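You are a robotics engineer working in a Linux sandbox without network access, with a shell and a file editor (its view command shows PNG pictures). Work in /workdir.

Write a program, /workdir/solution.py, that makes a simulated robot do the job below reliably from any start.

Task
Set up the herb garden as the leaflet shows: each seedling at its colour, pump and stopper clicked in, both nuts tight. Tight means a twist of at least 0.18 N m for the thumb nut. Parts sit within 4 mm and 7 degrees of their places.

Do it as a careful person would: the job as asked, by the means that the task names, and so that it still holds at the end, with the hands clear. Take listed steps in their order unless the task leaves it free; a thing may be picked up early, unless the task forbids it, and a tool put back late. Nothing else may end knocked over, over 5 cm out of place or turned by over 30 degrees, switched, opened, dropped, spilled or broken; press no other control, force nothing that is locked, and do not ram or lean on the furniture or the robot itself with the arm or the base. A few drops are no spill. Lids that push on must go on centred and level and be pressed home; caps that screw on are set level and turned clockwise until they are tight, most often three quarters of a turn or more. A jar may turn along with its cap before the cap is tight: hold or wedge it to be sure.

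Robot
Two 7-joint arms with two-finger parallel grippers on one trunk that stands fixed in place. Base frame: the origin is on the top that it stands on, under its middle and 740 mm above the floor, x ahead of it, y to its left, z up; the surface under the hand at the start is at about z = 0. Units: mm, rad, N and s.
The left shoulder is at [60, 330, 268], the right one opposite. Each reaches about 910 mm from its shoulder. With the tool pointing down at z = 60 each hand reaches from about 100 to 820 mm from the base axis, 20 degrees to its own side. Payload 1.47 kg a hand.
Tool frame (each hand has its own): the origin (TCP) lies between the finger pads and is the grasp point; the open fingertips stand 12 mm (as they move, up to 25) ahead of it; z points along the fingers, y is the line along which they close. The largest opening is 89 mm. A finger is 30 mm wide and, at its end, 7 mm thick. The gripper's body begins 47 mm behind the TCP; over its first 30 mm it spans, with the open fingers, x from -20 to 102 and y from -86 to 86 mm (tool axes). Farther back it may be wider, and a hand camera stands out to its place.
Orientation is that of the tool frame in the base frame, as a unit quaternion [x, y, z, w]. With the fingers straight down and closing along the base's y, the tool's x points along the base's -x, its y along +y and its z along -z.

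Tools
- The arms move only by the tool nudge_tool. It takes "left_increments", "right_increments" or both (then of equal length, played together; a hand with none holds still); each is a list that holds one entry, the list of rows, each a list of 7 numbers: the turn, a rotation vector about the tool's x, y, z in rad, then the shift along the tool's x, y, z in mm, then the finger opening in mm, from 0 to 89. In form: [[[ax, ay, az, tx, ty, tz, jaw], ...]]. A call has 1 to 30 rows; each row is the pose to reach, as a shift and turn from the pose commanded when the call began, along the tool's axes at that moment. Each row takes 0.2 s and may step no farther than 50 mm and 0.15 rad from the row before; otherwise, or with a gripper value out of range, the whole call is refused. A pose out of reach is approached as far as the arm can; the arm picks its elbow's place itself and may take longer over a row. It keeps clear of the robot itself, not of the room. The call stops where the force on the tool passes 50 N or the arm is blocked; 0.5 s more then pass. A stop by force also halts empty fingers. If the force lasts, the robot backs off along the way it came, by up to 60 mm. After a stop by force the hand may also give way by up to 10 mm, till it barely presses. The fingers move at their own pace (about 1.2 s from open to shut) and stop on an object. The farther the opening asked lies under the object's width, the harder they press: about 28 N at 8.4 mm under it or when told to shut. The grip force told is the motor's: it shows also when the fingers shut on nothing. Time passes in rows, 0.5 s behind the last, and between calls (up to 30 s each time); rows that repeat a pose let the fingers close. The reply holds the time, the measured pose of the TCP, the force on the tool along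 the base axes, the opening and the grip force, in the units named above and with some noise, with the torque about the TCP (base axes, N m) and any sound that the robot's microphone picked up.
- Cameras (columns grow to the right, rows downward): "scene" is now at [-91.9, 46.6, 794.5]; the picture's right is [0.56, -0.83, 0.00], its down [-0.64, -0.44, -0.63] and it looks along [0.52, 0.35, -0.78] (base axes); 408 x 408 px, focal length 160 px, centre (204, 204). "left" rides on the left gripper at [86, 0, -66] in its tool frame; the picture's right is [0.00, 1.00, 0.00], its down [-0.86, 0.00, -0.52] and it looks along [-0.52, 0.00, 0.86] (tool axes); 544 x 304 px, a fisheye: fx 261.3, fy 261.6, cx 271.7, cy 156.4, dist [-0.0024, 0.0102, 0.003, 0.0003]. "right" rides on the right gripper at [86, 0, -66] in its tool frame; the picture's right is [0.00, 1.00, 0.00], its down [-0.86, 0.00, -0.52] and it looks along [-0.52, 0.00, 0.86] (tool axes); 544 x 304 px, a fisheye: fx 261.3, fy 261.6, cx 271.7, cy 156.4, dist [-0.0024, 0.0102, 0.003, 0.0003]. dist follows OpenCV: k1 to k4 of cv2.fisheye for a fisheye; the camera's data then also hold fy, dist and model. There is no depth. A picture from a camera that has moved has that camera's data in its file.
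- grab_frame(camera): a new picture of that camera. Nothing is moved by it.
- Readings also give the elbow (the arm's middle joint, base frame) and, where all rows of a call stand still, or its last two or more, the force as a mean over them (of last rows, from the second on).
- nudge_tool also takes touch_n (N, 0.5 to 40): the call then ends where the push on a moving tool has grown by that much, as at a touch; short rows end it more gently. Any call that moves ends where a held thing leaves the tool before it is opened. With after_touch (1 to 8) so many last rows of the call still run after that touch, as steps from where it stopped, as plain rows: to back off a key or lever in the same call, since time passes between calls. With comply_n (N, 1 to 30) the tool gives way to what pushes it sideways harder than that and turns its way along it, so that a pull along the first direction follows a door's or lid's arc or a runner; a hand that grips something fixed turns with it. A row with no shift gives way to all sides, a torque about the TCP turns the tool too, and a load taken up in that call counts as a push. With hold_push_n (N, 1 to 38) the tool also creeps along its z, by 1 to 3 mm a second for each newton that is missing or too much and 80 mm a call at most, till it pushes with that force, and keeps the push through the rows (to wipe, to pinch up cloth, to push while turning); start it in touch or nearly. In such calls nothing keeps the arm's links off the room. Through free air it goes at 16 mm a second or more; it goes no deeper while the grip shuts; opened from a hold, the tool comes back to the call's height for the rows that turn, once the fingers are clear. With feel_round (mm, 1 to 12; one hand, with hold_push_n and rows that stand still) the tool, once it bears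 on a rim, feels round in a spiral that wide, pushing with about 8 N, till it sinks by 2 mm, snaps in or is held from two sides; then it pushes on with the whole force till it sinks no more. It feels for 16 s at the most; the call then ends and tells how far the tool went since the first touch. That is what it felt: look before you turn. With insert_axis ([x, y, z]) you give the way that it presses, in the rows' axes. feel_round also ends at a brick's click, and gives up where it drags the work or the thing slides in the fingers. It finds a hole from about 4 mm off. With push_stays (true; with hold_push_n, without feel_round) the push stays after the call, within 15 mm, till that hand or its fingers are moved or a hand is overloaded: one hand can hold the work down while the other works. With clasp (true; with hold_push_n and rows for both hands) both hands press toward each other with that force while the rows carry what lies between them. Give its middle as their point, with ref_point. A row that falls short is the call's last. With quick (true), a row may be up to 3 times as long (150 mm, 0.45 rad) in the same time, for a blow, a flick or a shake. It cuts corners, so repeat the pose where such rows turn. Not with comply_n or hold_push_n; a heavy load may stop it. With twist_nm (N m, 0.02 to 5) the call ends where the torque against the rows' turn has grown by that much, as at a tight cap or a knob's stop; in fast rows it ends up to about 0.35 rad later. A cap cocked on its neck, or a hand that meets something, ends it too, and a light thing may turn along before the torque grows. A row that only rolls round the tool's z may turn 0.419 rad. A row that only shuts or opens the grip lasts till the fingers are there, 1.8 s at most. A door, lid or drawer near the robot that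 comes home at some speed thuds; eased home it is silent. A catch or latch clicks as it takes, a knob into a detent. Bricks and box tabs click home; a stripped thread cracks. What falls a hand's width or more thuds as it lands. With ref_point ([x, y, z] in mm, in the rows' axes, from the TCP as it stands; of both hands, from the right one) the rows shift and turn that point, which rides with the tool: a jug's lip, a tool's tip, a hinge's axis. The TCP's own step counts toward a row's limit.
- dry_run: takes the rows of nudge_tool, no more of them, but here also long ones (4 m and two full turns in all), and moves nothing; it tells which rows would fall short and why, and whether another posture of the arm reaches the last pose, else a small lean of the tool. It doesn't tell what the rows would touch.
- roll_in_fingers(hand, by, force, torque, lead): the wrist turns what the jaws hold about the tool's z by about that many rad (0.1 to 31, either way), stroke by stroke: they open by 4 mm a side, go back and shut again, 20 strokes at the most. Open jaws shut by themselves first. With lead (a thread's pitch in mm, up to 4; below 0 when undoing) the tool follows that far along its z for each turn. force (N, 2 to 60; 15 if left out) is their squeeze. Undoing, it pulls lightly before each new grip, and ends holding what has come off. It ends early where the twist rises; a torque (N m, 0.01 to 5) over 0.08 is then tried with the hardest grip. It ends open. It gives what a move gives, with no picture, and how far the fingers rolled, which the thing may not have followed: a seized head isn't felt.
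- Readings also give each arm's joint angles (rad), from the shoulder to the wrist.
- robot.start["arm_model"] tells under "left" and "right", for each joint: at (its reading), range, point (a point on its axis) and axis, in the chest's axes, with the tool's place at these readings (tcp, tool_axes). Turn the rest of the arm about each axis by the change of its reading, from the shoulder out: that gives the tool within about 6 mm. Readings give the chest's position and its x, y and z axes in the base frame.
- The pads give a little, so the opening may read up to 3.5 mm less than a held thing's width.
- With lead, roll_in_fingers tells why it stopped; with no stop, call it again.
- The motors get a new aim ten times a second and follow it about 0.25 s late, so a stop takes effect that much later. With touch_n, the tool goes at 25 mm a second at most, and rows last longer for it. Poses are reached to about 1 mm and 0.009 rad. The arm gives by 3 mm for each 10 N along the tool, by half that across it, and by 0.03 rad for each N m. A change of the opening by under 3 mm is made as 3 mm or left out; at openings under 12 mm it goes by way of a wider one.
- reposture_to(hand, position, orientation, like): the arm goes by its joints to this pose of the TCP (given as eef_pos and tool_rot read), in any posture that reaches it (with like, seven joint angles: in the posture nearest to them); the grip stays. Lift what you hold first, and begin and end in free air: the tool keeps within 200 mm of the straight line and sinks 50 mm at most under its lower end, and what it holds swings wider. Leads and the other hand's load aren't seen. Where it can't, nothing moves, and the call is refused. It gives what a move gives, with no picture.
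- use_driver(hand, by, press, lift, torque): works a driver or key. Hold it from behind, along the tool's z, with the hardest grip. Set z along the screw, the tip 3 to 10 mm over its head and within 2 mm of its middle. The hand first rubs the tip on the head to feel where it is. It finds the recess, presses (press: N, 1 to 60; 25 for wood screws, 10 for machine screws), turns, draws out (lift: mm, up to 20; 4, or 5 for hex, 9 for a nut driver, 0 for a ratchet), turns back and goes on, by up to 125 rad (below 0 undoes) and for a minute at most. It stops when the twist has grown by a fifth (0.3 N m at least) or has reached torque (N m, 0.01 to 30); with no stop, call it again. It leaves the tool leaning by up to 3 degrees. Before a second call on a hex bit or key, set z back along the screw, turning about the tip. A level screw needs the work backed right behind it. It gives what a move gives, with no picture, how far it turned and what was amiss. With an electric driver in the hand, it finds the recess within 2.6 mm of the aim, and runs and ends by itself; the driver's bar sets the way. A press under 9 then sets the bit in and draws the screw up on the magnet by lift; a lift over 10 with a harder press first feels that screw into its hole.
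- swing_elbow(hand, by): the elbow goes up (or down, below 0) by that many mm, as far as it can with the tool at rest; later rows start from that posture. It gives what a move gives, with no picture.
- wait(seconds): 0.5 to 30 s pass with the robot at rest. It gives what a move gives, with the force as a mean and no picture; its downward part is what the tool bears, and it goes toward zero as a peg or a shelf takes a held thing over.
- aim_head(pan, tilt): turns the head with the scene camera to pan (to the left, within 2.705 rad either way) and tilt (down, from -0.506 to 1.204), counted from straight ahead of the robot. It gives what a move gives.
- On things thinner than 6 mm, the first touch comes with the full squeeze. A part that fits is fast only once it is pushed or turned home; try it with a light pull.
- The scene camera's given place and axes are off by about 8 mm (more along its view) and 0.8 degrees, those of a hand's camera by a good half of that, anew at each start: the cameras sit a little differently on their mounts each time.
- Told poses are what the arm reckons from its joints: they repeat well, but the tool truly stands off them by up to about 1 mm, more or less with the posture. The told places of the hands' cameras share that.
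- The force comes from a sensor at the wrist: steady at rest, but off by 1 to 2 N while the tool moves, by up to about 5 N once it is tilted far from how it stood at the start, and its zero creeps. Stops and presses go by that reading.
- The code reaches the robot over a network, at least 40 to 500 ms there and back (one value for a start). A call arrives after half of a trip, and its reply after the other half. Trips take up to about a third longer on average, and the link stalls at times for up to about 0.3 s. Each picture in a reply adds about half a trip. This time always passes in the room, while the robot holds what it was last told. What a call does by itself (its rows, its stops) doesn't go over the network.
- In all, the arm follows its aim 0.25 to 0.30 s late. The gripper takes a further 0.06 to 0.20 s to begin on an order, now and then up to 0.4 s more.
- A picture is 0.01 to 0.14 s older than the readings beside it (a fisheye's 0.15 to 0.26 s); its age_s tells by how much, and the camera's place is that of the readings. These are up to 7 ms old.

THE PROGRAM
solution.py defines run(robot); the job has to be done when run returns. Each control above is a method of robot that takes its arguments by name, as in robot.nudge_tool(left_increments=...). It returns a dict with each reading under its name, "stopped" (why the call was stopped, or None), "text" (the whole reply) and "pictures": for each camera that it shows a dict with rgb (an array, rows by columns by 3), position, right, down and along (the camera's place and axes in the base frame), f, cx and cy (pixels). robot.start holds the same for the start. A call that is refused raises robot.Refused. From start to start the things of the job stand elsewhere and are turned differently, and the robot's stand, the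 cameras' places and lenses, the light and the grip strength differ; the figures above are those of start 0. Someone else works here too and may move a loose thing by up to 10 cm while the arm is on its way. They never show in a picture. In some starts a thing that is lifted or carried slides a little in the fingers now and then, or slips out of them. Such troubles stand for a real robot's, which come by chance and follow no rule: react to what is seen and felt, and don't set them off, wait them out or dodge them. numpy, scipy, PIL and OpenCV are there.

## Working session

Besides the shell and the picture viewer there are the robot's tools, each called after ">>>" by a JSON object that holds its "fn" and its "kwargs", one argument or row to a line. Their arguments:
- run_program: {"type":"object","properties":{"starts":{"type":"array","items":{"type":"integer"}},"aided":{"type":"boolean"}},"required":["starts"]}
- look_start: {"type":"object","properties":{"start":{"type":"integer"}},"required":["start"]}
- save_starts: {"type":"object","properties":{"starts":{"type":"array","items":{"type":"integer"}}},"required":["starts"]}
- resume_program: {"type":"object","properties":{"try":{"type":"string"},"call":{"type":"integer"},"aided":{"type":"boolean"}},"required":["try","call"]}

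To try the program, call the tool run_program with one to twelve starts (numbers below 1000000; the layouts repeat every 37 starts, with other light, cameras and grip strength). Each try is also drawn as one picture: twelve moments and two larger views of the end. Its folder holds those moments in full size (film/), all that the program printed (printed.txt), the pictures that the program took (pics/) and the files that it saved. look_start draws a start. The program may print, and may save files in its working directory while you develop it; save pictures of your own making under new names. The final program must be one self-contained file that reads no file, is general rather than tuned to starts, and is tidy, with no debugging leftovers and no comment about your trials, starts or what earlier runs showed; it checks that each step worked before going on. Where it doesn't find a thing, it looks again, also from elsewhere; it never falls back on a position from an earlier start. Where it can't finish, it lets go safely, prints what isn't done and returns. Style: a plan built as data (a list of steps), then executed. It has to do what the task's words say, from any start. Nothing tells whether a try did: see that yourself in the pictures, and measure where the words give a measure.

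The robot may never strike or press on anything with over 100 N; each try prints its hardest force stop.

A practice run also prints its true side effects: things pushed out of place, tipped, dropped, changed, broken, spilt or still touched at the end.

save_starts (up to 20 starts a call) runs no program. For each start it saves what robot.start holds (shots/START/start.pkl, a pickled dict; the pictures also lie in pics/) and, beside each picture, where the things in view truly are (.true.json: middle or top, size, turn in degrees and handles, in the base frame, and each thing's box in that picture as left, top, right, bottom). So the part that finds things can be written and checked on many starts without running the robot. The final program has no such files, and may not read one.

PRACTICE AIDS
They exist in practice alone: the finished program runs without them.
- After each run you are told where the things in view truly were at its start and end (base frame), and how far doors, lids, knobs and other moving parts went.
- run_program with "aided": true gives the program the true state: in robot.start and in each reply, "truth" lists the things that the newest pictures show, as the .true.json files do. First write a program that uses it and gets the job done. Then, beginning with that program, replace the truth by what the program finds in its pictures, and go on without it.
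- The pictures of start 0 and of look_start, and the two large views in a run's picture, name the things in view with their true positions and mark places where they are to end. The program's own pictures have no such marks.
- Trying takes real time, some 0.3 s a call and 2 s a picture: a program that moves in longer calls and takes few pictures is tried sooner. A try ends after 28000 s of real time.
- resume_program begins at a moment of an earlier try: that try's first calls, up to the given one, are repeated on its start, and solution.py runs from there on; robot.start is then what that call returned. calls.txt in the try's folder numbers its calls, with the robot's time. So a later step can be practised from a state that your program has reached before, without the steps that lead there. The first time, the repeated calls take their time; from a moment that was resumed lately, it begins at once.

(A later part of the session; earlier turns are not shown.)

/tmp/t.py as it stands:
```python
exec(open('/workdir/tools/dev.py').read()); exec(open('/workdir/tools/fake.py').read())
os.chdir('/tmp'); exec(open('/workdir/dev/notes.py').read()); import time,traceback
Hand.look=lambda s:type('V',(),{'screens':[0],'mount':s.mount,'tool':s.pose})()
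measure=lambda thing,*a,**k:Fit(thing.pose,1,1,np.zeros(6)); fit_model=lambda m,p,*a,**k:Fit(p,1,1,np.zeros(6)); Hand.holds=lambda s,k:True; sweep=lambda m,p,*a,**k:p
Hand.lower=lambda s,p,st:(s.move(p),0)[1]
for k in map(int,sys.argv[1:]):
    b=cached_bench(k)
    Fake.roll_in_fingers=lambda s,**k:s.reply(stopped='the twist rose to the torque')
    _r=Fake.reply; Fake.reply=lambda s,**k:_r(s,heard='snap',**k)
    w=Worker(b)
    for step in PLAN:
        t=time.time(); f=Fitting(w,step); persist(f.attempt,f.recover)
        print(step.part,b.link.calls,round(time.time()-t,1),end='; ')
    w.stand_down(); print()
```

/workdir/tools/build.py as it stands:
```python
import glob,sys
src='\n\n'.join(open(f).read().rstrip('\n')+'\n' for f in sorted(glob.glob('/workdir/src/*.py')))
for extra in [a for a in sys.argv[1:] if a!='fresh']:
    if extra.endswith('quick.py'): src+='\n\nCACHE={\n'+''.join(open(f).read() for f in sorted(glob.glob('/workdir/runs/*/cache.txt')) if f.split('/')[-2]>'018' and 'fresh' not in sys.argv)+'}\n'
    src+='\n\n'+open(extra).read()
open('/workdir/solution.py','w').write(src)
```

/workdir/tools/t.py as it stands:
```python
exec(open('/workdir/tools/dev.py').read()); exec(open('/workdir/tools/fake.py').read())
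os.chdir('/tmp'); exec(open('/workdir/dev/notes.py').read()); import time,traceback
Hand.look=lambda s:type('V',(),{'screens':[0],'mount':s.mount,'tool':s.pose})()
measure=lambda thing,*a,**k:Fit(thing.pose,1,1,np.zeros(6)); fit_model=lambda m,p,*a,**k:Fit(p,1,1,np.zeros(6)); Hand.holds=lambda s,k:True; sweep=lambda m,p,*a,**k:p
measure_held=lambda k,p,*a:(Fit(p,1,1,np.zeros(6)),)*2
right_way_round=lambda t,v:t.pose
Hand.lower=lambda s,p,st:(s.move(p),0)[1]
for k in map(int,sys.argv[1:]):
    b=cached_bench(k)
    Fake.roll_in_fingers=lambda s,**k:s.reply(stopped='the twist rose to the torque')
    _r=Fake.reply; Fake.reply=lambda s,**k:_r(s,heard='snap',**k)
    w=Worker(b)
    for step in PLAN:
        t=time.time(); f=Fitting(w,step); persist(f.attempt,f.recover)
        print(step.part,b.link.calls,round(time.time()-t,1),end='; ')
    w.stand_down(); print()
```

```bash
cd /workdir; cat src/j_steps.py; cat dev/notes.py dev/quick.py dev/record.py dev/chaos.py
```

```text
# ---------------------------------------------------------------- the steps of the leaflet

TIGHT = 0.25
PECKS = ((0, 0), (2, 0), (-2, 0), (0, 1.5), (0, -1.5), (4, 0), (-4, 0), (2, 1.5), (-2, -1.5), (2, -1.5), (-2, 1.5))
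ATTEMPTS = 12


def set_in(hand, tool, depth):
    """Lowers the load into a loose seat, feeling for the opening where it catches."""
    for radius in (4, 4, 7, 0):
        above = hand.lower(tool, depth + 5)
        if above < 3 + depth / 6:
            return
        if radius:
            hand.feel(8, radius)
            tool = raised(hand.pose, tool[2, 3] - hand.pose[2, 3])
    raise Trouble(f"the {hand.load.name} does not go in")


def tuck_in(hand, tool, depth):
    """Dips one corner of the deck into the tank, slides it up to the walls and then lays the deck level."""
    seat = tool @ hand.load_pose
    end = -1 if inverse(hand.load_pose)[0, 3] > 0 else 1
    corner = np.array([end * DECK_LONG / 2, -DECK_WIDE / 2, 0])

    def tucked(along, across, height, slant):
        slope = slant * (depth + 3.5)
        return (seat @ shift(*corner + (end * along, -across, height)) @ spin(slope / DECK_WIDE, end * slope / DECK_LONG)
                @ shift(*-corner) @ inverse(hand.load_pose))

    hand.move(tucked(-4, -4, depth + 12, 1), step=10)
    hand.settle(tucked(-4, -4, depth + 12, 1))
    hanging = hand.force[2]
    if hand.move(tucked(-4, -4, 1.5, 1), step=3, touch_n=4):
        raise Trouble("the deck does not go in")
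    note("dipped", hand, tucked(-4, -4, 1.5, 1))
    hand.move(tucked(3, 2.5, 1.5, 1), step=2)
    note("slid", hand, tucked(3, 2.5, 1.5, 1))
    hand.follow([tucked(2.5, 2, 1.5, slant) for slant in (0.8, 0.6, 0.4, 0.2, 0)] + [tucked(2, 1.5, 0, 0)])
    note("levelled", hand, tucked(2, 1.5, 0, 0))
    if hand.force[2] > hanging + 6:
        raise Trouble("the deck does not go in")


def peck_in(hand, tool, depth):
    """Tries a long load's foot at places round its opening in turn, as feeling round would only tilt it."""
    across = tool[:3, 1]
    for forth, aside in PECKS:
        aim = shift(*forth * np.cross(across, UP) + aside * across) @ tool
        if hand.lower(aim, depth + 4) < depth - 8:
            return set_in(hand, aim, depth)
        hand.rise(5)
    raise Trouble(f"the {hand.load.name} does not go in")


def drop_in(hand, tool, depth):
    """Holds the load well inside its opening, from where it settles by itself."""
    if hand.move(raised(tool, depth + 5), step=5, touch_n=5) or hand.move(tool, step=4, touch_n=4):
        note("touched", hand, tool)
        if hand.pose[2, 3] > tool[2, 3] + 6:
            raise Trouble(f"the {hand.load.name} does not go in")


def click_in(hand, tool, depth):
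    """Presses the load home till it clicks."""
    hand.link.clicked = False
    if hand.lower(tool, depth + 5) > depth - 2.5:
        hand.feel(8, 4)
    hand.press(tool[2, 3] - 7)
    if not hand.link.clicked:
        raise Trouble(f"the {hand.load.name} does not click in")


def tighten(worker, nut):
    """Runs a nut down its stud till it is tight."""
    goal = Goal(nut.pose, headroom(nut.kind), upright=True)
    grasp = worker.approach(best_grasp(worker.bench, [nut], goal, worker.bench.hands, stay=1), goal)
    with grasp.hand.dipping():
        grasp.hand.descend(raised(grasp.tool, 3))
        rolled = grasp.hand.screw(TIGHT)
    if rolled is None:
        raise Missing(nut)


@dataclass
class Step:
    """One part, its seat on a base, how it gets there and from how far above the seat it is guided in.

    looks are the heights for pictures on the way; a part that hides its base has it measured beforehand instead.
    drop is the height at which it is let go of, and mark is a model of what shows the seat itself.
    """
    part: str
    base: str
    seat: np.ndarray
    fit: Callable
    depth: float
    looks: tuple
    hides: bool = False
    drop: float = 0.0
    mark: list = None
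    finish: Callable = None


PLAN = [
    Step("pump", "tank", shift(RING_X, 0, TANK_FLOOR), click_in, 8, (85, 22)),
    Step("deck", "tank", shift(z=LEDGE), tuck_in, 7, (60,), hides=True, drop=3),
    Step("stopper", "deck", shift(STOPPER_X, 0, DECK_THICK - FLANGE), click_in, 9, (60, 25)),
    *(Step("basket", "deck", shift(*hole, DECK_THICK - BASKET_RIM), drop_in, 30, (70, 45), drop=10.5) for hole in HOLES.values()),
    *(Step(herb, "deck", shift(*hole, DECK_THICK - BASKET_RIM + BASKET_FLOOR), set_in, 25, (95, 62)) for herb, hole in HOLES.items()),
    *(Step("post", "tank", shift(end * SOCKET_X, 0, SOCKET_FLOOR), peck_in, 54, (90, 66)) for end in ENDS),
    Step("lamp", "tank", shift(z=SOCKET_FLOOR + POST_SHOULDER), set_in, 28, (60,), hides=True),
    *(Step("nut", "lamp", shift(end * SOCKET_X, 0, NUT_SEAT), set_in, 8, (70, 45), drop=6, mark=STUD, finish=tighten) for end in ENDS),
]


class Fitting:
    """One step of the plan under way. An attempt goes on from wherever the one before was cut short."""

    def __init__(self, worker, step):
        self.worker, self.bench, self.step = worker, worker.bench, step
        self.base = self.bench.named(step.base)[0]
        self.hand, self.part, self.finished, self.misses = None, None, False, 0

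    @property
    def goal(self):
        return Goal(raised(self.base.pose @ self.step.seat, self.step.drop), self.step.looks[0], self.step.finish is tighten)

    def attempt(self):
        if self.part is None:
            self.hand = self.holder()
            self.place()
        if self.step.finish and not self.finished:
            self.step.finish(self.worker, self.part)
            self.part.pose, self.finished = raised(self.part.pose, -self.step.drop), True
        self.inspect()

    def holder(self):
        """The hand with the part in it. A part that has missed its seat twice is put down and taken anew."""
        for hand in self.bench.hands:
            if hand.load and self.misses < 2:
                return hand
        self.worker.free_hands()
        loose = [thing for thing in self.bench.named(self.step.part) if thing.base is None]
        loose = [thing for thing in loose if thing.askew] or loose
        if self.step.hides:
            self.preview(loose)
        self.misses = 2
        hand, self.misses = self.worker.fetch(loose, self.goal), 0
        return hand

    def preview(self, loose):
        grasp = best_grasp(self.bench, loose, self.goal, self.bench.hands)
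        hand = grasp.hand if grasp else min(self.bench.hands, key=lambda hand: norm(self.base.middle - hand.arm.base))
        if views := self.bench.views_of(hand, self.base, (260, 260)):
            self.worker.locate(self.base, views, 6)

    def place(self):
        step, worker, hand, part = self.step, self.worker, self.hand, self.hand.load
        self.misses += 1
        if (turn := worker.aim(hand, self.goal)) is None:
            self.misses += 1
            raise Trouble(f"the {step.part} cannot reach its place as it is held")
        for height in step.looks:
            worker.hover(hand, self.goal.pose @ turn @ inverse(hand.load_pose), height)
            view = hand.look()
            worker.check_load(hand, view)
            if not step.hides:
                worker.locate(self.base, [view], 8 if height == step.looks[0] else 3)
        seat = self.goal.pose
        if step.mark:
            marked = self.base.pose @ shift(*origin(step.seat)[:2], self.base.kind.height)
            fit = fit_model(step.mark, marked, [view], np.array([2.0, 2, 0, 0, 0, 0]), (5, 3, 2, 2))
            note("locate", Thing("stud", marked), fit)
            seat = fit.pose @ inverse(marked) @ seat if fit.quality > SEEN else seat
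        tool = seat @ turn @ inverse(hand.load_pose)
        worker.hover(hand, tool, step.looks[-1])
        with hand.dipping():
            step.fit(hand, tool, step.depth)
            worker.release(hand, hand.pose @ hand.load_pose)
        self.part, self.finished, part.base = part, False, self.base
        part.pose = raised(seat, 0 if step.finish else -step.drop) @ turn

    def inspect(self):
        """Makes sure by a picture that the part sits in its seat, and where in doubt by more of them."""
        bench, part, hand = self.bench, self.part, self.hand
        hand.rise(40)
        views = [hand.look()]
        for more in ((), (200 + part.kind.reach / 2,) * 2):
            views += bench.views_of(hand, part, more)
            with contextlib.suppress(Missing):
                self.worker.locate(self.base, views, 6)
            others = bench.scenery(part.middle, part)
            seated = measure(part, views, 3, others)
            note("locate", part, seated)
            if seated.quality > 0.45 and norm(origin(seated.pose) - origin(part.pose)) < 3.5:
                return
        astray = measure(Thing(part.name, part.pose, askew=True), views, 15, others)
        note("locate", part, astray)
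        gap = norm(carry(astray.pose, part.kind.corners).mean(0) - carry(part.pose, part.kind.corners).mean(0))
        if max(astray.quality, seated.quality) < SEEN or (gap > 3.5 and astray.quality > seated.quality + 0.1):
            part.pose = astray.pose
            raise Missing(part)

    def recover(self, trouble):
        """Finds what has slipped out of the fingers or is not where it was."""
        for hand in self.bench.hands:
            if hand.load and not hand.holds(hand.load.kind):
                part, seat, hand.load = hand.load, self.base.pose @ self.step.seat, None
                below = origin(hand.pose @ hand.load_pose)
                part.askew = bool(norm((below - origin(seat))[:2]) < 20)
                part.pose = standing(origin(seat) if part.askew else below * (1, 1, 0), heading(hand.pose @ hand.load_pose))
                hand.grip(part.kind.width + APPROACH_GAP)
                self.bench.seek(part)
        if isinstance(trouble, Missing):
            self.worker.free_hands()
            if trouble.thing is self.part:
                self.part.base, self.part.askew, self.part = None, True, None
            self.bench.doubts.append(trouble.thing.middle)
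            self.bench.seek(trouble.thing)
        if self.step.finish and self.part is None:
            self.keep_threaded()

    def keep_threaded(self):
        """Counts a nut that sits on the stud as placed, since lifting it would take the post along."""
        for nut in self.bench.named(self.step.part):
            x, y, z = origin(nut.pose) - origin(self.goal.pose)
            if nut.askew and nut.kind.tilt == 0 and np.hypot(x, y) < 4 and z < 5:
                self.part, self.finished, nut.base, nut.askew, nut.pose = nut, False, self.base, False, self.goal.pose


def persist(attempt, recover=None):
    """Makes attempts till one works."""
    trouble = None
    for _ in range(ATTEMPTS):
        try:
            if trouble and recover:
                recover(trouble)
            return attempt()
        except Trouble as error:
            trouble = error
            note("TROUBLE", trouble)
            print(f"Trying again: {trouble}")
    raise GiveUp(str(trouble))


def run(robot):
    bench = Bench(robot)
    worker, to_do = Worker(bench), list(PLAN)
    try:
        persist(bench.explore)
        while to_do:
            note("STEP", to_do[0].part)
            fitting = Fitting(worker, to_do[0])
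            persist(fitting.attempt, fitting.recover)
            to_do.pop(0)
    except GiveUp as reason:
        print(f"Stopped, as {reason}. Not done: {', '.join(step.part for step in to_do)}.")
    finally:
        worker.stand_down()
_B=[]
def _f(v,n=1): return '['+' '.join(f'{x:.{n}f}' for x in v)+']'
def _d(a,b): return _f(carry(inverse(a),origin(b)))+_f(turn_between(a,b)/DEG)
_out=open('notes.txt','w')
def note(what,*a):
    L=_B[0].link; s=f'{L.calls:4d} {L.readings["time_s"]:5.0f} {what} '
    if what=='locate': s+=f'{a[0].name} q{a[1].quality:.2f} n{a[1].count} {_d(a[0].pose,a[1].pose)} at {_f(origin(a[1].pose))} sp{_f(a[1].spread*[1,1,1,57,57,57])}'
    elif what=='pick': g=a[0]; s+=f'{g.thing.name} {g.hand.side} c{g.cost:.1f} pitch {np.degrees(np.arccos(-g.grip[2,2].clip(-1,1))):.0f} at {_f(origin(g.thing.pose))}'
    elif what=='load': h,f=a; s+=f'{h.load.name} q{f.quality:.2f} n{f.count} {_d(h.pose@h.load_pose,f.pose)} sp{_f(f.spread*[1,1,1,57,57,57])}'
    elif a and isinstance(a[0],Hand):
        h=a[0]; s+=f'{h.side} p{_f(origin(h.pose))} F{_f(h.reading("contact_force"))} M{_f(h.reading("moment"),2)} w{h.width} g{h.reading("grip_force")}'+(f' off{_f(origin(h.pose)-origin(a[1]))}' if len(a)>1 else '')+' '+' '.join(map(str,a[2:]))
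    else: s+=' '.join(map(str,a))
    if what in('locate','load') and 'truth' in L.readings and (what=='load' or a[0].name!='stud'):
        t=a[0] if what=='locate' else a[0].load; P=a[1].pose if what=='locate' else a[0].pose@a[0].load_pose
        c=carry(P,(0,0,t.kind.height/2)); T=[x for x in L.readings['truth'] if t.name in x['name']]
        if T:
            x=min(T,key=lambda x:norm(x['centre']-c)); d=x['centre']-c
            if what=='load': d=P[:3,:3].T@d
            s=s.split(' sp[')[0]+f' T{_f(d)}t{x["tilt"]}'
    _out.write(s+'\n'); _out.flush()
_init=Bench.__init__
def _binit(self,robot): _init(self,robot); _B[:]=[self]
Bench.__init__=_binit
def extra(r): return {k:v for k,v in r.items() if not k.startswith(('left_','right_','chest','head','time_s','pictures','text','truth','stops so far')) and v}
import base64,time,traceback
_explore=Bench.explore
def _cached(b):
    st=b.link.robot.start; key=str((st['left_eef_pos'],st['right_eef_pos'],int(np.sum(st['pictures']['scene']['rgb'])//2000000)))
    if key in CACHE:
        poses,mounts,spots=_pickle.loads(base64.b64decode(CACHE[key]))
        for t,p in zip(b.things,poses): t.pose=p
        for h,m in zip(b.hands,mounts): h.mount[:]=m
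        b.spots=spots.astype(float); b.unexplored=[]
    else:
        _explore(b)
        open('cache.txt','w').write(repr(key)+':'+repr(base64.b64encode(_pickle.dumps(([t.pose for t in b.things],[h.mount for h in b.hands],b.spots.astype(np.float16)))))+',\n')
Bench.explore=_cached
import pickle as _pickle
class _Recorder:
    def __init__(self, robot):
        self._r, self.start, self.Refused, self.log, self.n = robot, robot.start, robot.Refused, [], 0
        self.log.append(('start', {}, robot.start))
    def __getattr__(self, name):
        def call(**kw):
            self.n += 1
            if self.n > 2000: raise SystemExit('budget')
            reply = getattr(self._r, name)(**kw)
            self.log.append((name, kw, reply))
            return reply
        return call
    def save(self):
        log = []
        for name, kw, reply in self.log:
            reply = dict(reply)
            reply['pictures'] = {c: {**p, 'rgb': cv2.imencode('.png', np.asarray(p['rgb'], np.uint8))[1].tobytes()} for c, p in reply.get('pictures', {}).items()}
            log.append((name, kw, reply))
        _pickle.dump(log, open('log.pkl', 'wb'))
_run = run
def run(robot):
    np.set_printoptions(suppress=True, precision=2, linewidth=200)
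    rec = _Recorder(robot)
    try: _run(rec)
    finally: rec.save()
import zlib
_rng=[None]; _left={}
_reposture=Hand.reposture
def _rep(self,pose,posture):
    _reposture(self,pose,posture)
    L=self.link
    if _rng[0] is None:
        _rng[0]=np.random.default_rng(zlib.crc32(str(L.robot.start['right_eef_pos']).encode())+SEED)
        _left.update({n:1 for n in _rng[0].choice(VICTIMS,DROPS,replace=False)})
    if self.load and _left.get(self.load.name) and _rng[0].random()<0.6:
        _left[self.load.name]-=1; o=self.opening
        self.opening=self.width+12; self.nudge([self.pose]*3); self.opening=o; self.nudge([self.pose]*8)
        note('CHAOS',self.load.name,origin(self.pose)); print('chaos',self.load.name,origin(self.pose).round())
        raise Trouble('the held thing left the tool')
Hand.reposture=_rep
VICTIMS=['pump','stopper','basket','basil','sage','post','nut']; DROPS=3; SEED=0
```

```bash
cd /workdir; timeout 550 python3 tools/t.py 27 0 2>&1 | tail -60
```

```text
pump 56 55.0; deck 92 4.5; stopper 120 1.0; basket 158 3.6; basket 179 2.7; basket 200 2.1; basket 233 2.3; basil 263 2.0; thyme 282 1.6; mint 299 1.7; sage 323 2.3; post 350 0.9; post 369 0.8; lamp 391 2.6; nut 453 13.5; nut 502 9.1; 
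pump 40 8.2; deck 66 1.2; stopper 84 0.4; basket 105 2.3; basket 124 2.0; basket 150 1.7; basket 173 1.0; basil 191 1.3; thyme 211 1.2; mint 229 1.2; sage 248 1.5; post 267 0.9; post 285 0.7; lamp 307 2.1; nut 333 1.2; nut 359 1.3; 
```

```bash
cd /workdir; python3 tools/build.py dev/notes.py dev/quick.py dev/record.py
```

```text
(no output)
```

>>> {"fn": "run_program", "kwargs": {
  "starts": [27,21,23,31,32,33],
  "aided": true
}}

```text
start 27: the program ran to its end; ended at 380 s after 190 calls; force stops 0; side effects: herb pump is still touched; picture: runs/030_start27/film.png
truly, at the start (base frame, mm): herb garden tank middle [239.0, 395.0, 35.0], turned -90.0 degrees; planting deck middle [192.0, 663.0, 22.0], turned 175.0 degrees; net basket middle [207.0, -87.0, 26.0], turned -97.0 degrees; basil seedling middle [282.0, 66.0, 43.0], turned 125.0 degrees; net basket middle [533.0, 55.0, 26.0], turned 6.0 degrees; thyme seedling middle [233.0, 121.0, 43.0], turned -89.0 degrees; net basket middle [297.0, -77.0, 26.0], turned 172.0 degrees; mint seedling middle [353.0, 138.0, 43.0], turned 136.0 degrees; net basket middle [-7.0, 122.0, 26.0], turned -109.0 degrees; sage seedling middle [248.0, -5.0, 47.0], turned -90.0 degrees; lamp post middle [221.0, 823.0, 115.0], turned -102.0 degrees; lamp post middle [284.0, 810.0, 115.0], turned -102.0 degrees; grow lamp middle [413.0, 407.0, 22.0], turned -90.0 degrees; water pump middle [121.0, 206.0, 17.0], turned -97.0 degrees; thumb nut middle [295.0, 125.0, 10.0], turned -146.0 degrees; thumb nut middle [291.0, 179.0, 10.0], turned 86.0 degrees
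truly, at the end (base frame, mm): herb garden tank middle [239.0, 395.0, 35.0], turned -90.0 degrees; planting deck middle [192.0, 663.0, 22.0], turned 175.0 degrees; net basket middle [207.0, -87.0, 26.0], turned -97.0 degrees; basil seedling middle [282.0, 66.0, 43.0], turned 125.0 degrees; net basket middle [533.0, 55.0, 26.0], turned 6.0 degrees; thyme seedling middle [233.0, 121.0, 43.0], turned -89.0 degrees; net basket middle [297.0, -77.0, 26.0], turned 172.0 degrees; mint seedling middle [353.0, 138.0, 43.0], turned 136.0 degrees; net basket middle [-7.0, 122.0, 26.0], turned -109.0 degrees; sage seedling middle [248.0, -5.0, 47.0], turned -90.0 degrees; lamp post middle [221.0, 823.0, 115.0], turned -102.0 degrees; lamp post middle [284.0, 810.0, 115.0], turned -102.0 degrees; grow lamp middle [413.0, 407.0, 22.0], turned -90.0 degrees; water pump middle [113.0, 122.0, 119.0], turned -69.0 degrees; thumb nut middle [295.0, 125.0, 10.0], turned -146.0 degrees; thumb nut middle [291.0, 179.0, 10.0], turned 86.0 degrees
Trying again: the pump does not click in
Trying again: the pump does not click in
Trying again: the pump does not click in
Trying again: the pump does not click in
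Trying again: the right hand fell short of [110. 128.  58.]
Trying again: reposture_to was refused: it found no way there; nothing moved
Trying again: reposture_to was refused: it found no way there; nothing moved
Trying again: reposture_to was refused: it found no way there; nothing moved
Trying again: reposture_to was refused: it found no way there; nothing moved
Trying again: reposture_to was refused: it found no way there; nothing moved
Trying again: reposture_to was refused: it found no way there; nothing moved
Trying again: reposture_to was refused: it found no way there; nothing moved
Stopped, as reposture_to was refused: it found no way there; nothing moved. Not done: pump, deck, stopper, basket, basket, basket, basket, basil, thyme, mint, sage, post, post, lamp, nut, nut.

start 21: the program ran to its end; ended at 1630 s after 622 calls; force stops 0; side effects: none; picture: runs/030_start21/film.png
truly, at the start (base frame, mm): herb garden tank middle [307.0, 261.0, 35.0], turned -94.0 degrees; planting deck middle [405.0, 544.0, 26.0], turned -3.0 degrees; net basket middle [172.0, 197.0, 26.0], turned 119.0 degrees; basil seedling middle [383.0, -153.0, 47.0], turned -88.0 degrees; net basket middle [378.0, -74.0, 26.0], turned 154.0 degrees; thyme seedling middle [112.0, -128.0, 43.0], turned 129.0 degrees; net basket middle [135.0, 59.0, 26.0], turned 56.0 degrees; mint seedling middle [437.0, -152.0, 47.0], turned -88.0 degrees; net basket middle [301.0, -246.0, 26.0], turned -80.0 degrees; sage seedling middle [199.0, -198.0, 43.0], turned -111.0 degrees; lamp post middle [197.0, 663.0, 115.0], turned -70.0 degrees; lamp post middle [257.0, 686.0, 115.0], turned -70.0 degrees; grow lamp middle [468.0, 243.0, 22.0], turned 84.0 degrees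; water pump middle [178.0, -28.0, 17.0], turned -83.0 degrees; thumb nut middle [333.0, 8.0, 10.0], turned -108.0 degrees; thumb nut middle [455.0, 13.0, 10.0], turned 67.0 degrees
truly, at the end (base frame, mm): herb garden tank middle [305.0, 263.0, 35.0], turned -94.0 degrees; planting deck middle [306.0, 262.0, 72.0], turned -94.0 degrees; net basket middle [307.0, 243.0, 52.0], turned 102.0 degrees; basil seedling middle [314.0, 358.0, 72.0], turned 103.0 degrees; net basket middle [310.0, 301.0, 52.0], turned -54.0 degrees; thyme seedling middle [311.0, 301.0, 72.0], turned -174.0 degrees; net basket middle [314.0, 359.0, 52.0], turned -97.0 degrees; mint seedling middle [308.0, 243.0, 72.0], turned 7.0 degrees; net basket middle [304.0, 185.0, 52.0], turned -34.0 degrees; sage seedling middle [304.0, 185.0, 72.0], turned -147.0 degrees; lamp post middle [317.0, 427.0, 115.0], turned 85.0 degrees; lamp post middle [296.0, 98.0, 115.0], turned -4.0 degrees; grow lamp middle [308.0, 262.0, 204.0], turned 86.0 degrees; thumb nut middle [296.0, 97.0, 220.0], turned -68.0 degrees; thumb nut middle [317.0, 427.0, 220.0], turned 130.0 degrees; filler stopper middle [298.0, 140.0, 70.0], turned 86.0 degrees
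Trying again: the right hand fell short of [386. 258. 290.]
Trying again: the right hand fell short of [386. 258. 290.]
Trying again: the right hand fell short of [386. 258. 290.]
Trying again: the right hand fell short of [308. 303. 290.]

start 23: the program ran to its end; ended at 1560 s after 819 calls; force stops 0; side effects: herb lamp is still touched; picture: runs/030_start23/film.png
truly, at the start (base frame, mm): herb garden tank middle [130.0, 203.0, 35.0], turned 0.0 degrees; planting deck middle [285.0, 490.0, 25.0], turned 12.0 degrees; net basket middle [167.0, 62.0, 26.0], turned 0.0 degrees; basil seedling middle [352.0, -205.0, 47.0], turned -90.0 degrees; net basket middle [258.0, -134.0, 26.0], turned -104.0 degrees; thyme seedling middle [146.0, -237.0, 43.0], turned -88.0 degrees; net basket middle [536.0, -197.0, 26.0], turned 6.0 degrees; mint seedling middle [348.0, -340.0, 43.0], turned 25.0 degrees; net basket middle [415.0, -97.0, 26.0], turned 173.0 degrees; sage seedling middle [455.0, -262.0, 43.0], turned -179.0 degrees; lamp post middle [350.0, 655.0, 115.0], turned -124.0 degrees; lamp post middle [404.0, 620.0, 115.0], turned -124.0 degrees; grow lamp middle [439.0, 201.0, 19.0], turned 81.0 degrees; water pump middle [194.0, -103.0, 17.0], turned -95.0 degrees; thumb nut middle [472.0, -37.0, 10.0], turned -2.0 degrees; thumb nut middle [490.0, -90.0, 10.0], turned -148.0 degrees
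truly, at the end (base frame, mm): herb garden tank middle [129.0, 202.0, 35.0], turned 1.0 degrees; planting deck middle [129.0, 203.0, 72.0], turned 1.0 degrees; net basket middle [88.0, 206.0, 52.0], turned 1.0 degrees; basil seedling middle [31.0, 205.0, 72.0], turned -119.0 degrees; net basket middle [146.0, 206.0, 52.0], turned 126.0 degrees; thyme seedling middle [89.0, 207.0, 72.0], turned 168.0 degrees; net basket middle [205.0, 206.0, 53.0], turned 64.0 degrees; mint seedling middle [146.0, 207.0, 72.0], turned -37.0 degrees; net basket middle [31.0, 204.0, 52.0], turned 111.0 degrees; sage seedling middle [207.0, 204.0, 74.0], turned -72.0 degrees; lamp post middle [293.0, 205.0, 115.0], turned 91.0 degrees; lamp post middle [-35.0, 201.0, 115.0], turned 91.0 degrees; grow lamp middle [121.0, 152.0, 103.0], turned -142.0 degrees; thumb nut middle [472.0, -37.0, 10.0], turned -2.0 degrees; thumb nut middle [490.0, -90.0, 10.0], turned -148.0 degrees; filler stopper middle [251.0, 205.0, 70.0], turned 1.0 degrees
Trying again: the right hand fell short of [157. 204. 288.]
Trying again: the right hand fell short of [157. 204. 288.]
Trying again: reposture_to was refused: it found no way there; nothing moved
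Trying again: reposture_to was refused: it found no way there; nothing moved
Trying again: reposture_to was refused: it found no way there; nothing moved
Trying again: reposture_to was refused: it found no way there; nothing moved
Trying again: reposture_to was refused: it found no way there; nothing moved
Trying again: reposture_to was refused: it found no way there; nothing moved
Trying again: the lamp is not where it was
Stopped, as the lamp was not found. Not done: lamp, nut, nut.

start 31: the program ran to its end; ended at 2166 s after 808 calls; force stops 0; side effects: none; picture: runs/030_start31/film.png
truly, at the start (base frame, mm): herb garden tank middle [330.0, 263.0, 35.0], turned -89.0 degrees; planting deck middle [290.0, 546.0, 26.0], turned -3.0 degrees; net basket middle [163.0, 34.0, 26.0], turned 82.0 degrees; basil seedling middle [375.0, 17.0, 43.0], turned 111.0 degrees; net basket middle [134.0, 174.0, 26.0], turned -101.0 degrees; thyme seedling middle [244.0, -155.0, 47.0], turned -90.0 degrees; net basket middle [194.0, -254.0, 26.0], turned -165.0 degrees; mint seedling middle [391.0, -251.0, 43.0], turned -24.0 degrees; net basket middle [596.0, -95.0, 26.0], turned -4.0 degrees; sage seedling middle [298.0, -155.0, 47.0], turned -90.0 degrees; lamp post middle [376.0, 692.0, 115.0], turned -115.0 degrees; lamp post middle [434.0, 665.0, 115.0], turned -115.0 degrees; grow lamp middle [483.0, 245.0, 22.0], turned -94.0 degrees; water pump middle [241.0, -16.0, 17.0], turned -87.0 degrees; thumb nut middle [447.0, -69.0, 10.0], turned -90.0 degrees; thumb nut middle [463.0, -2.0, 10.0], turned -104.0 degrees
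truly, at the end (base frame, mm): herb garden tank middle [327.0, 265.0, 35.0], turned -90.0 degrees; planting deck middle [328.0, 264.0, 72.0], turned -90.0 degrees; net basket middle [329.0, 362.0, 52.0], turned 156.0 degrees; basil seedling middle [330.0, 362.0, 72.0], turned 156.0 degrees; net basket middle [331.0, 247.0, 52.0], turned 106.0 degrees; thyme seedling middle [329.0, 304.0, 72.0], turned 45.0 degrees; net basket middle [331.0, 187.0, 52.0], turned -119.0 degrees; mint seedling middle [331.0, 246.0, 72.0], turned -69.0 degrees; net basket middle [329.0, 304.0, 52.0], turned 161.0 degrees; sage seedling middle [331.0, 188.0, 72.0], turned 150.0 degrees; lamp post middle [329.0, 101.0, 115.0], turned 178.0 degrees; lamp post middle [327.0, 428.0, 115.0], turned -90.0 degrees; grow lamp middle [329.0, 264.0, 204.0], turned 90.0 degrees; thumb nut middle [327.0, 428.0, 219.0], turned -7.0 degrees; thumb nut middle [329.0, 101.0, 219.0], turned -102.0 degrees; filler stopper middle [329.0, 142.0, 70.0], turned 90.0 degrees
Trying again: reposture_to was refused: it found no way there; nothing moved
Trying again: reposture_to was refused: it found no way there; nothing moved
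Trying again: reposture_to was refused: it found no way there; nothing moved
Trying again: reposture_to was refused: it found no way there; nothing moved

start 32: the program ran to its end; ended at 2619 s after 1118 calls; force stops 0; side effects: none; picture: runs/030_start32/film.png
truly, at the start (base frame, mm): herb garden tank middle [231.0, 275.0, 35.0], turned -97.0 degrees; planting deck middle [280.0, 557.0, 26.0], turned 2.0 degrees; net basket middle [325.0, 41.0, 26.0], turned -167.0 degrees; basil seedling middle [152.0, -109.0, 43.0], turned -152.0 degrees; net basket middle [247.0, -58.0, 26.0], turned 168.0 degrees; thyme seedling middle [97.0, -213.0, 43.0], turned -67.0 degrees; net basket middle [371.0, -262.0, 26.0], turned 0.0 degrees; mint seedling middle [388.0, -150.0, 47.0], turned -90.0 degrees; net basket middle [561.0, -79.0, 26.0], turned -40.0 degrees; sage seedling middle [280.0, -151.0, 47.0], turned -90.0 degrees; lamp post middle [240.0, 659.0, 115.0], turned -81.0 degrees; lamp post middle [303.0, 670.0, 115.0], turned -81.0 degrees; grow lamp middle [409.0, 205.0, 22.0], turned -95.0 degrees; water pump middle [68.0, 103.0, 17.0], turned -138.0 degrees; thumb nut middle [336.0, -74.0, 10.0], turned 158.0 degrees; thumb nut middle [561.0, 11.0, 10.0], turned 79.0 degrees
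truly, at the end (base frame, mm): herb garden tank middle [240.0, 272.0, 35.0], turned -96.0 degrees; planting deck middle [240.0, 273.0, 72.0], turned -96.0 degrees; net basket middle [253.0, 370.0, 52.0], turned 83.0 degrees; basil seedling middle [253.0, 370.0, 72.0], turned -68.0 degrees; net basket middle [246.0, 312.0, 52.0], turned -123.0 degrees; thyme seedling middle [247.0, 313.0, 72.0], turned -118.0 degrees; net basket middle [241.0, 255.0, 52.0], turned -20.0 degrees; mint seedling middle [241.0, 256.0, 72.0], turned 55.0 degrees; net basket middle [235.0, 198.0, 52.0], turned -165.0 degrees; sage seedling middle [234.0, 198.0, 72.0], turned -50.0 degrees; lamp post middle [257.0, 435.0, 115.0], turned -96.0 degrees; lamp post middle [224.0, 109.0, 115.0], turned 83.0 degrees; grow lamp middle [241.0, 271.0, 204.0], turned -96.0 degrees; thumb nut middle [224.0, 109.0, 219.0], turned 158.0 degrees; thumb nut middle [257.0, 435.0, 219.0], turned 137.0 degrees; filler stopper middle [228.0, 151.0, 70.0], turned -96.0 degrees
Trying again: reposture_to was refused: it found no way there; nothing moved
Trying again: reposture_to was refused: it found no way there; nothing moved
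Trying again: reposture_to was refused: it found no way there; nothing moved
Trying again: reposture_to was refused: it found no way there; nothing moved
Trying again: reposture_to was refused: it found no way there; nothing moved
Trying again: stopped (right hand): the held thing left the tool; the commanded pose is now the measured one
Trying again: no hand can take the part to its place
Trying again: reposture_to was refused: it found no way there; nothing moved
Trying again: reposture_to was refused: it found no way there; nothing moved
Trying again: reposture_to was refused: it found no way there; nothing moved
Trying again: the basket is not where it was
Trying again: reposture_to was refused: it found no way there; nothing moved
Trying again: reposture_to was refused: it found no way there; nothing moved
Trying again: reposture_to was refused: it found no way there; nothing moved
Trying again: reposture_to was refused: it found no way there; nothing moved
Trying again: reposture_to was refused: it found no way there; nothing moved
Trying again: reposture_to was refused: it found no way there; nothing moved
Trying again: reposture_to was refused: it found no way there; nothing moved
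Trying again: reposture_to was refused: it found no way there; nothing moved
Trying again: reposture_to was refused: it found no way there; nothing moved

start 33: the program ran to its end; ended at 2042 s after 898 calls; force stops 0; side effects: none; picture: runs/030_start33/film.png
truly, at the start (base frame, mm): herb garden tank middle [283.0, -191.0, 35.0], turned -176.0 degrees; planting deck middle [216.0, 74.0, 26.0], turned 45.0 degrees; net basket middle [560.0, -470.0, 26.0], turned 114.0 degrees; basil seedling middle [689.0, -351.0, 43.0], turned 106.0 degrees; net basket middle [776.0, -153.0, 26.0], turned 85.0 degrees; thyme seedling middle [445.0, -537.0, 43.0], turned -95.0 degrees; net basket middle [378.0, -434.0, 26.0], turned 30.0 degrees; mint seedling middle [804.0, -484.0, 43.0], turned 128.0 degrees; net basket middle [450.0, -341.0, 26.0], turned 51.0 degrees; sage seedling middle [749.0, -552.0, 43.0], turned -70.0 degrees; lamp post middle [136.0, 165.0, 115.0], turned -61.0 degrees; lamp post middle [192.0, 197.0, 115.0], turned -61.0 degrees; grow lamp middle [480.0, -26.0, 22.0], turned -42.0 degrees; water pump middle [509.0, -411.0, 17.0], turned -60.0 degrees; thumb nut middle [644.0, -171.0, 10.0], turned -43.0 degrees; thumb nut middle [658.0, -247.0, 10.0], turned -147.0 degrees
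truly, at the end (base frame, mm): herb garden tank middle [279.0, -188.0, 35.0], turned -176.0 degrees; planting deck middle [279.0, -189.0, 72.0], turned -176.0 degrees; net basket middle [376.0, -184.0, 52.0], turned 177.0 degrees; basil seedling middle [376.0, -185.0, 72.0], turned -71.0 degrees; net basket middle [202.0, -197.0, 52.0], turned 160.0 degrees; thyme seedling middle [318.0, -189.0, 72.0], turned 119.0 degrees; net basket middle [260.0, -192.0, 52.0], turned 154.0 degrees; mint seedling middle [260.0, -193.0, 72.0], turned -33.0 degrees; net basket middle [318.0, -189.0, 52.0], turned 160.0 degrees; sage seedling middle [202.0, -197.0, 72.0], turned -172.0 degrees; lamp post middle [116.0, -198.0, 115.0], turned -176.0 degrees; lamp post middle [442.0, -178.0, 115.0], turned 3.0 degrees; grow lamp middle [278.0, -189.0, 204.0], turned -176.0 degrees; thumb nut middle [116.0, -198.0, 219.0], turned -25.0 degrees; thumb nut middle [442.0, -178.0, 220.0], turned -140.0 degrees; filler stopper middle [157.0, -197.0, 70.0], turned -177.0 degrees
Trying again: the post does not go in
Trying again: the post does not go in
Trying again: the post is not where it was
Trying again: the tank is not where it was
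```

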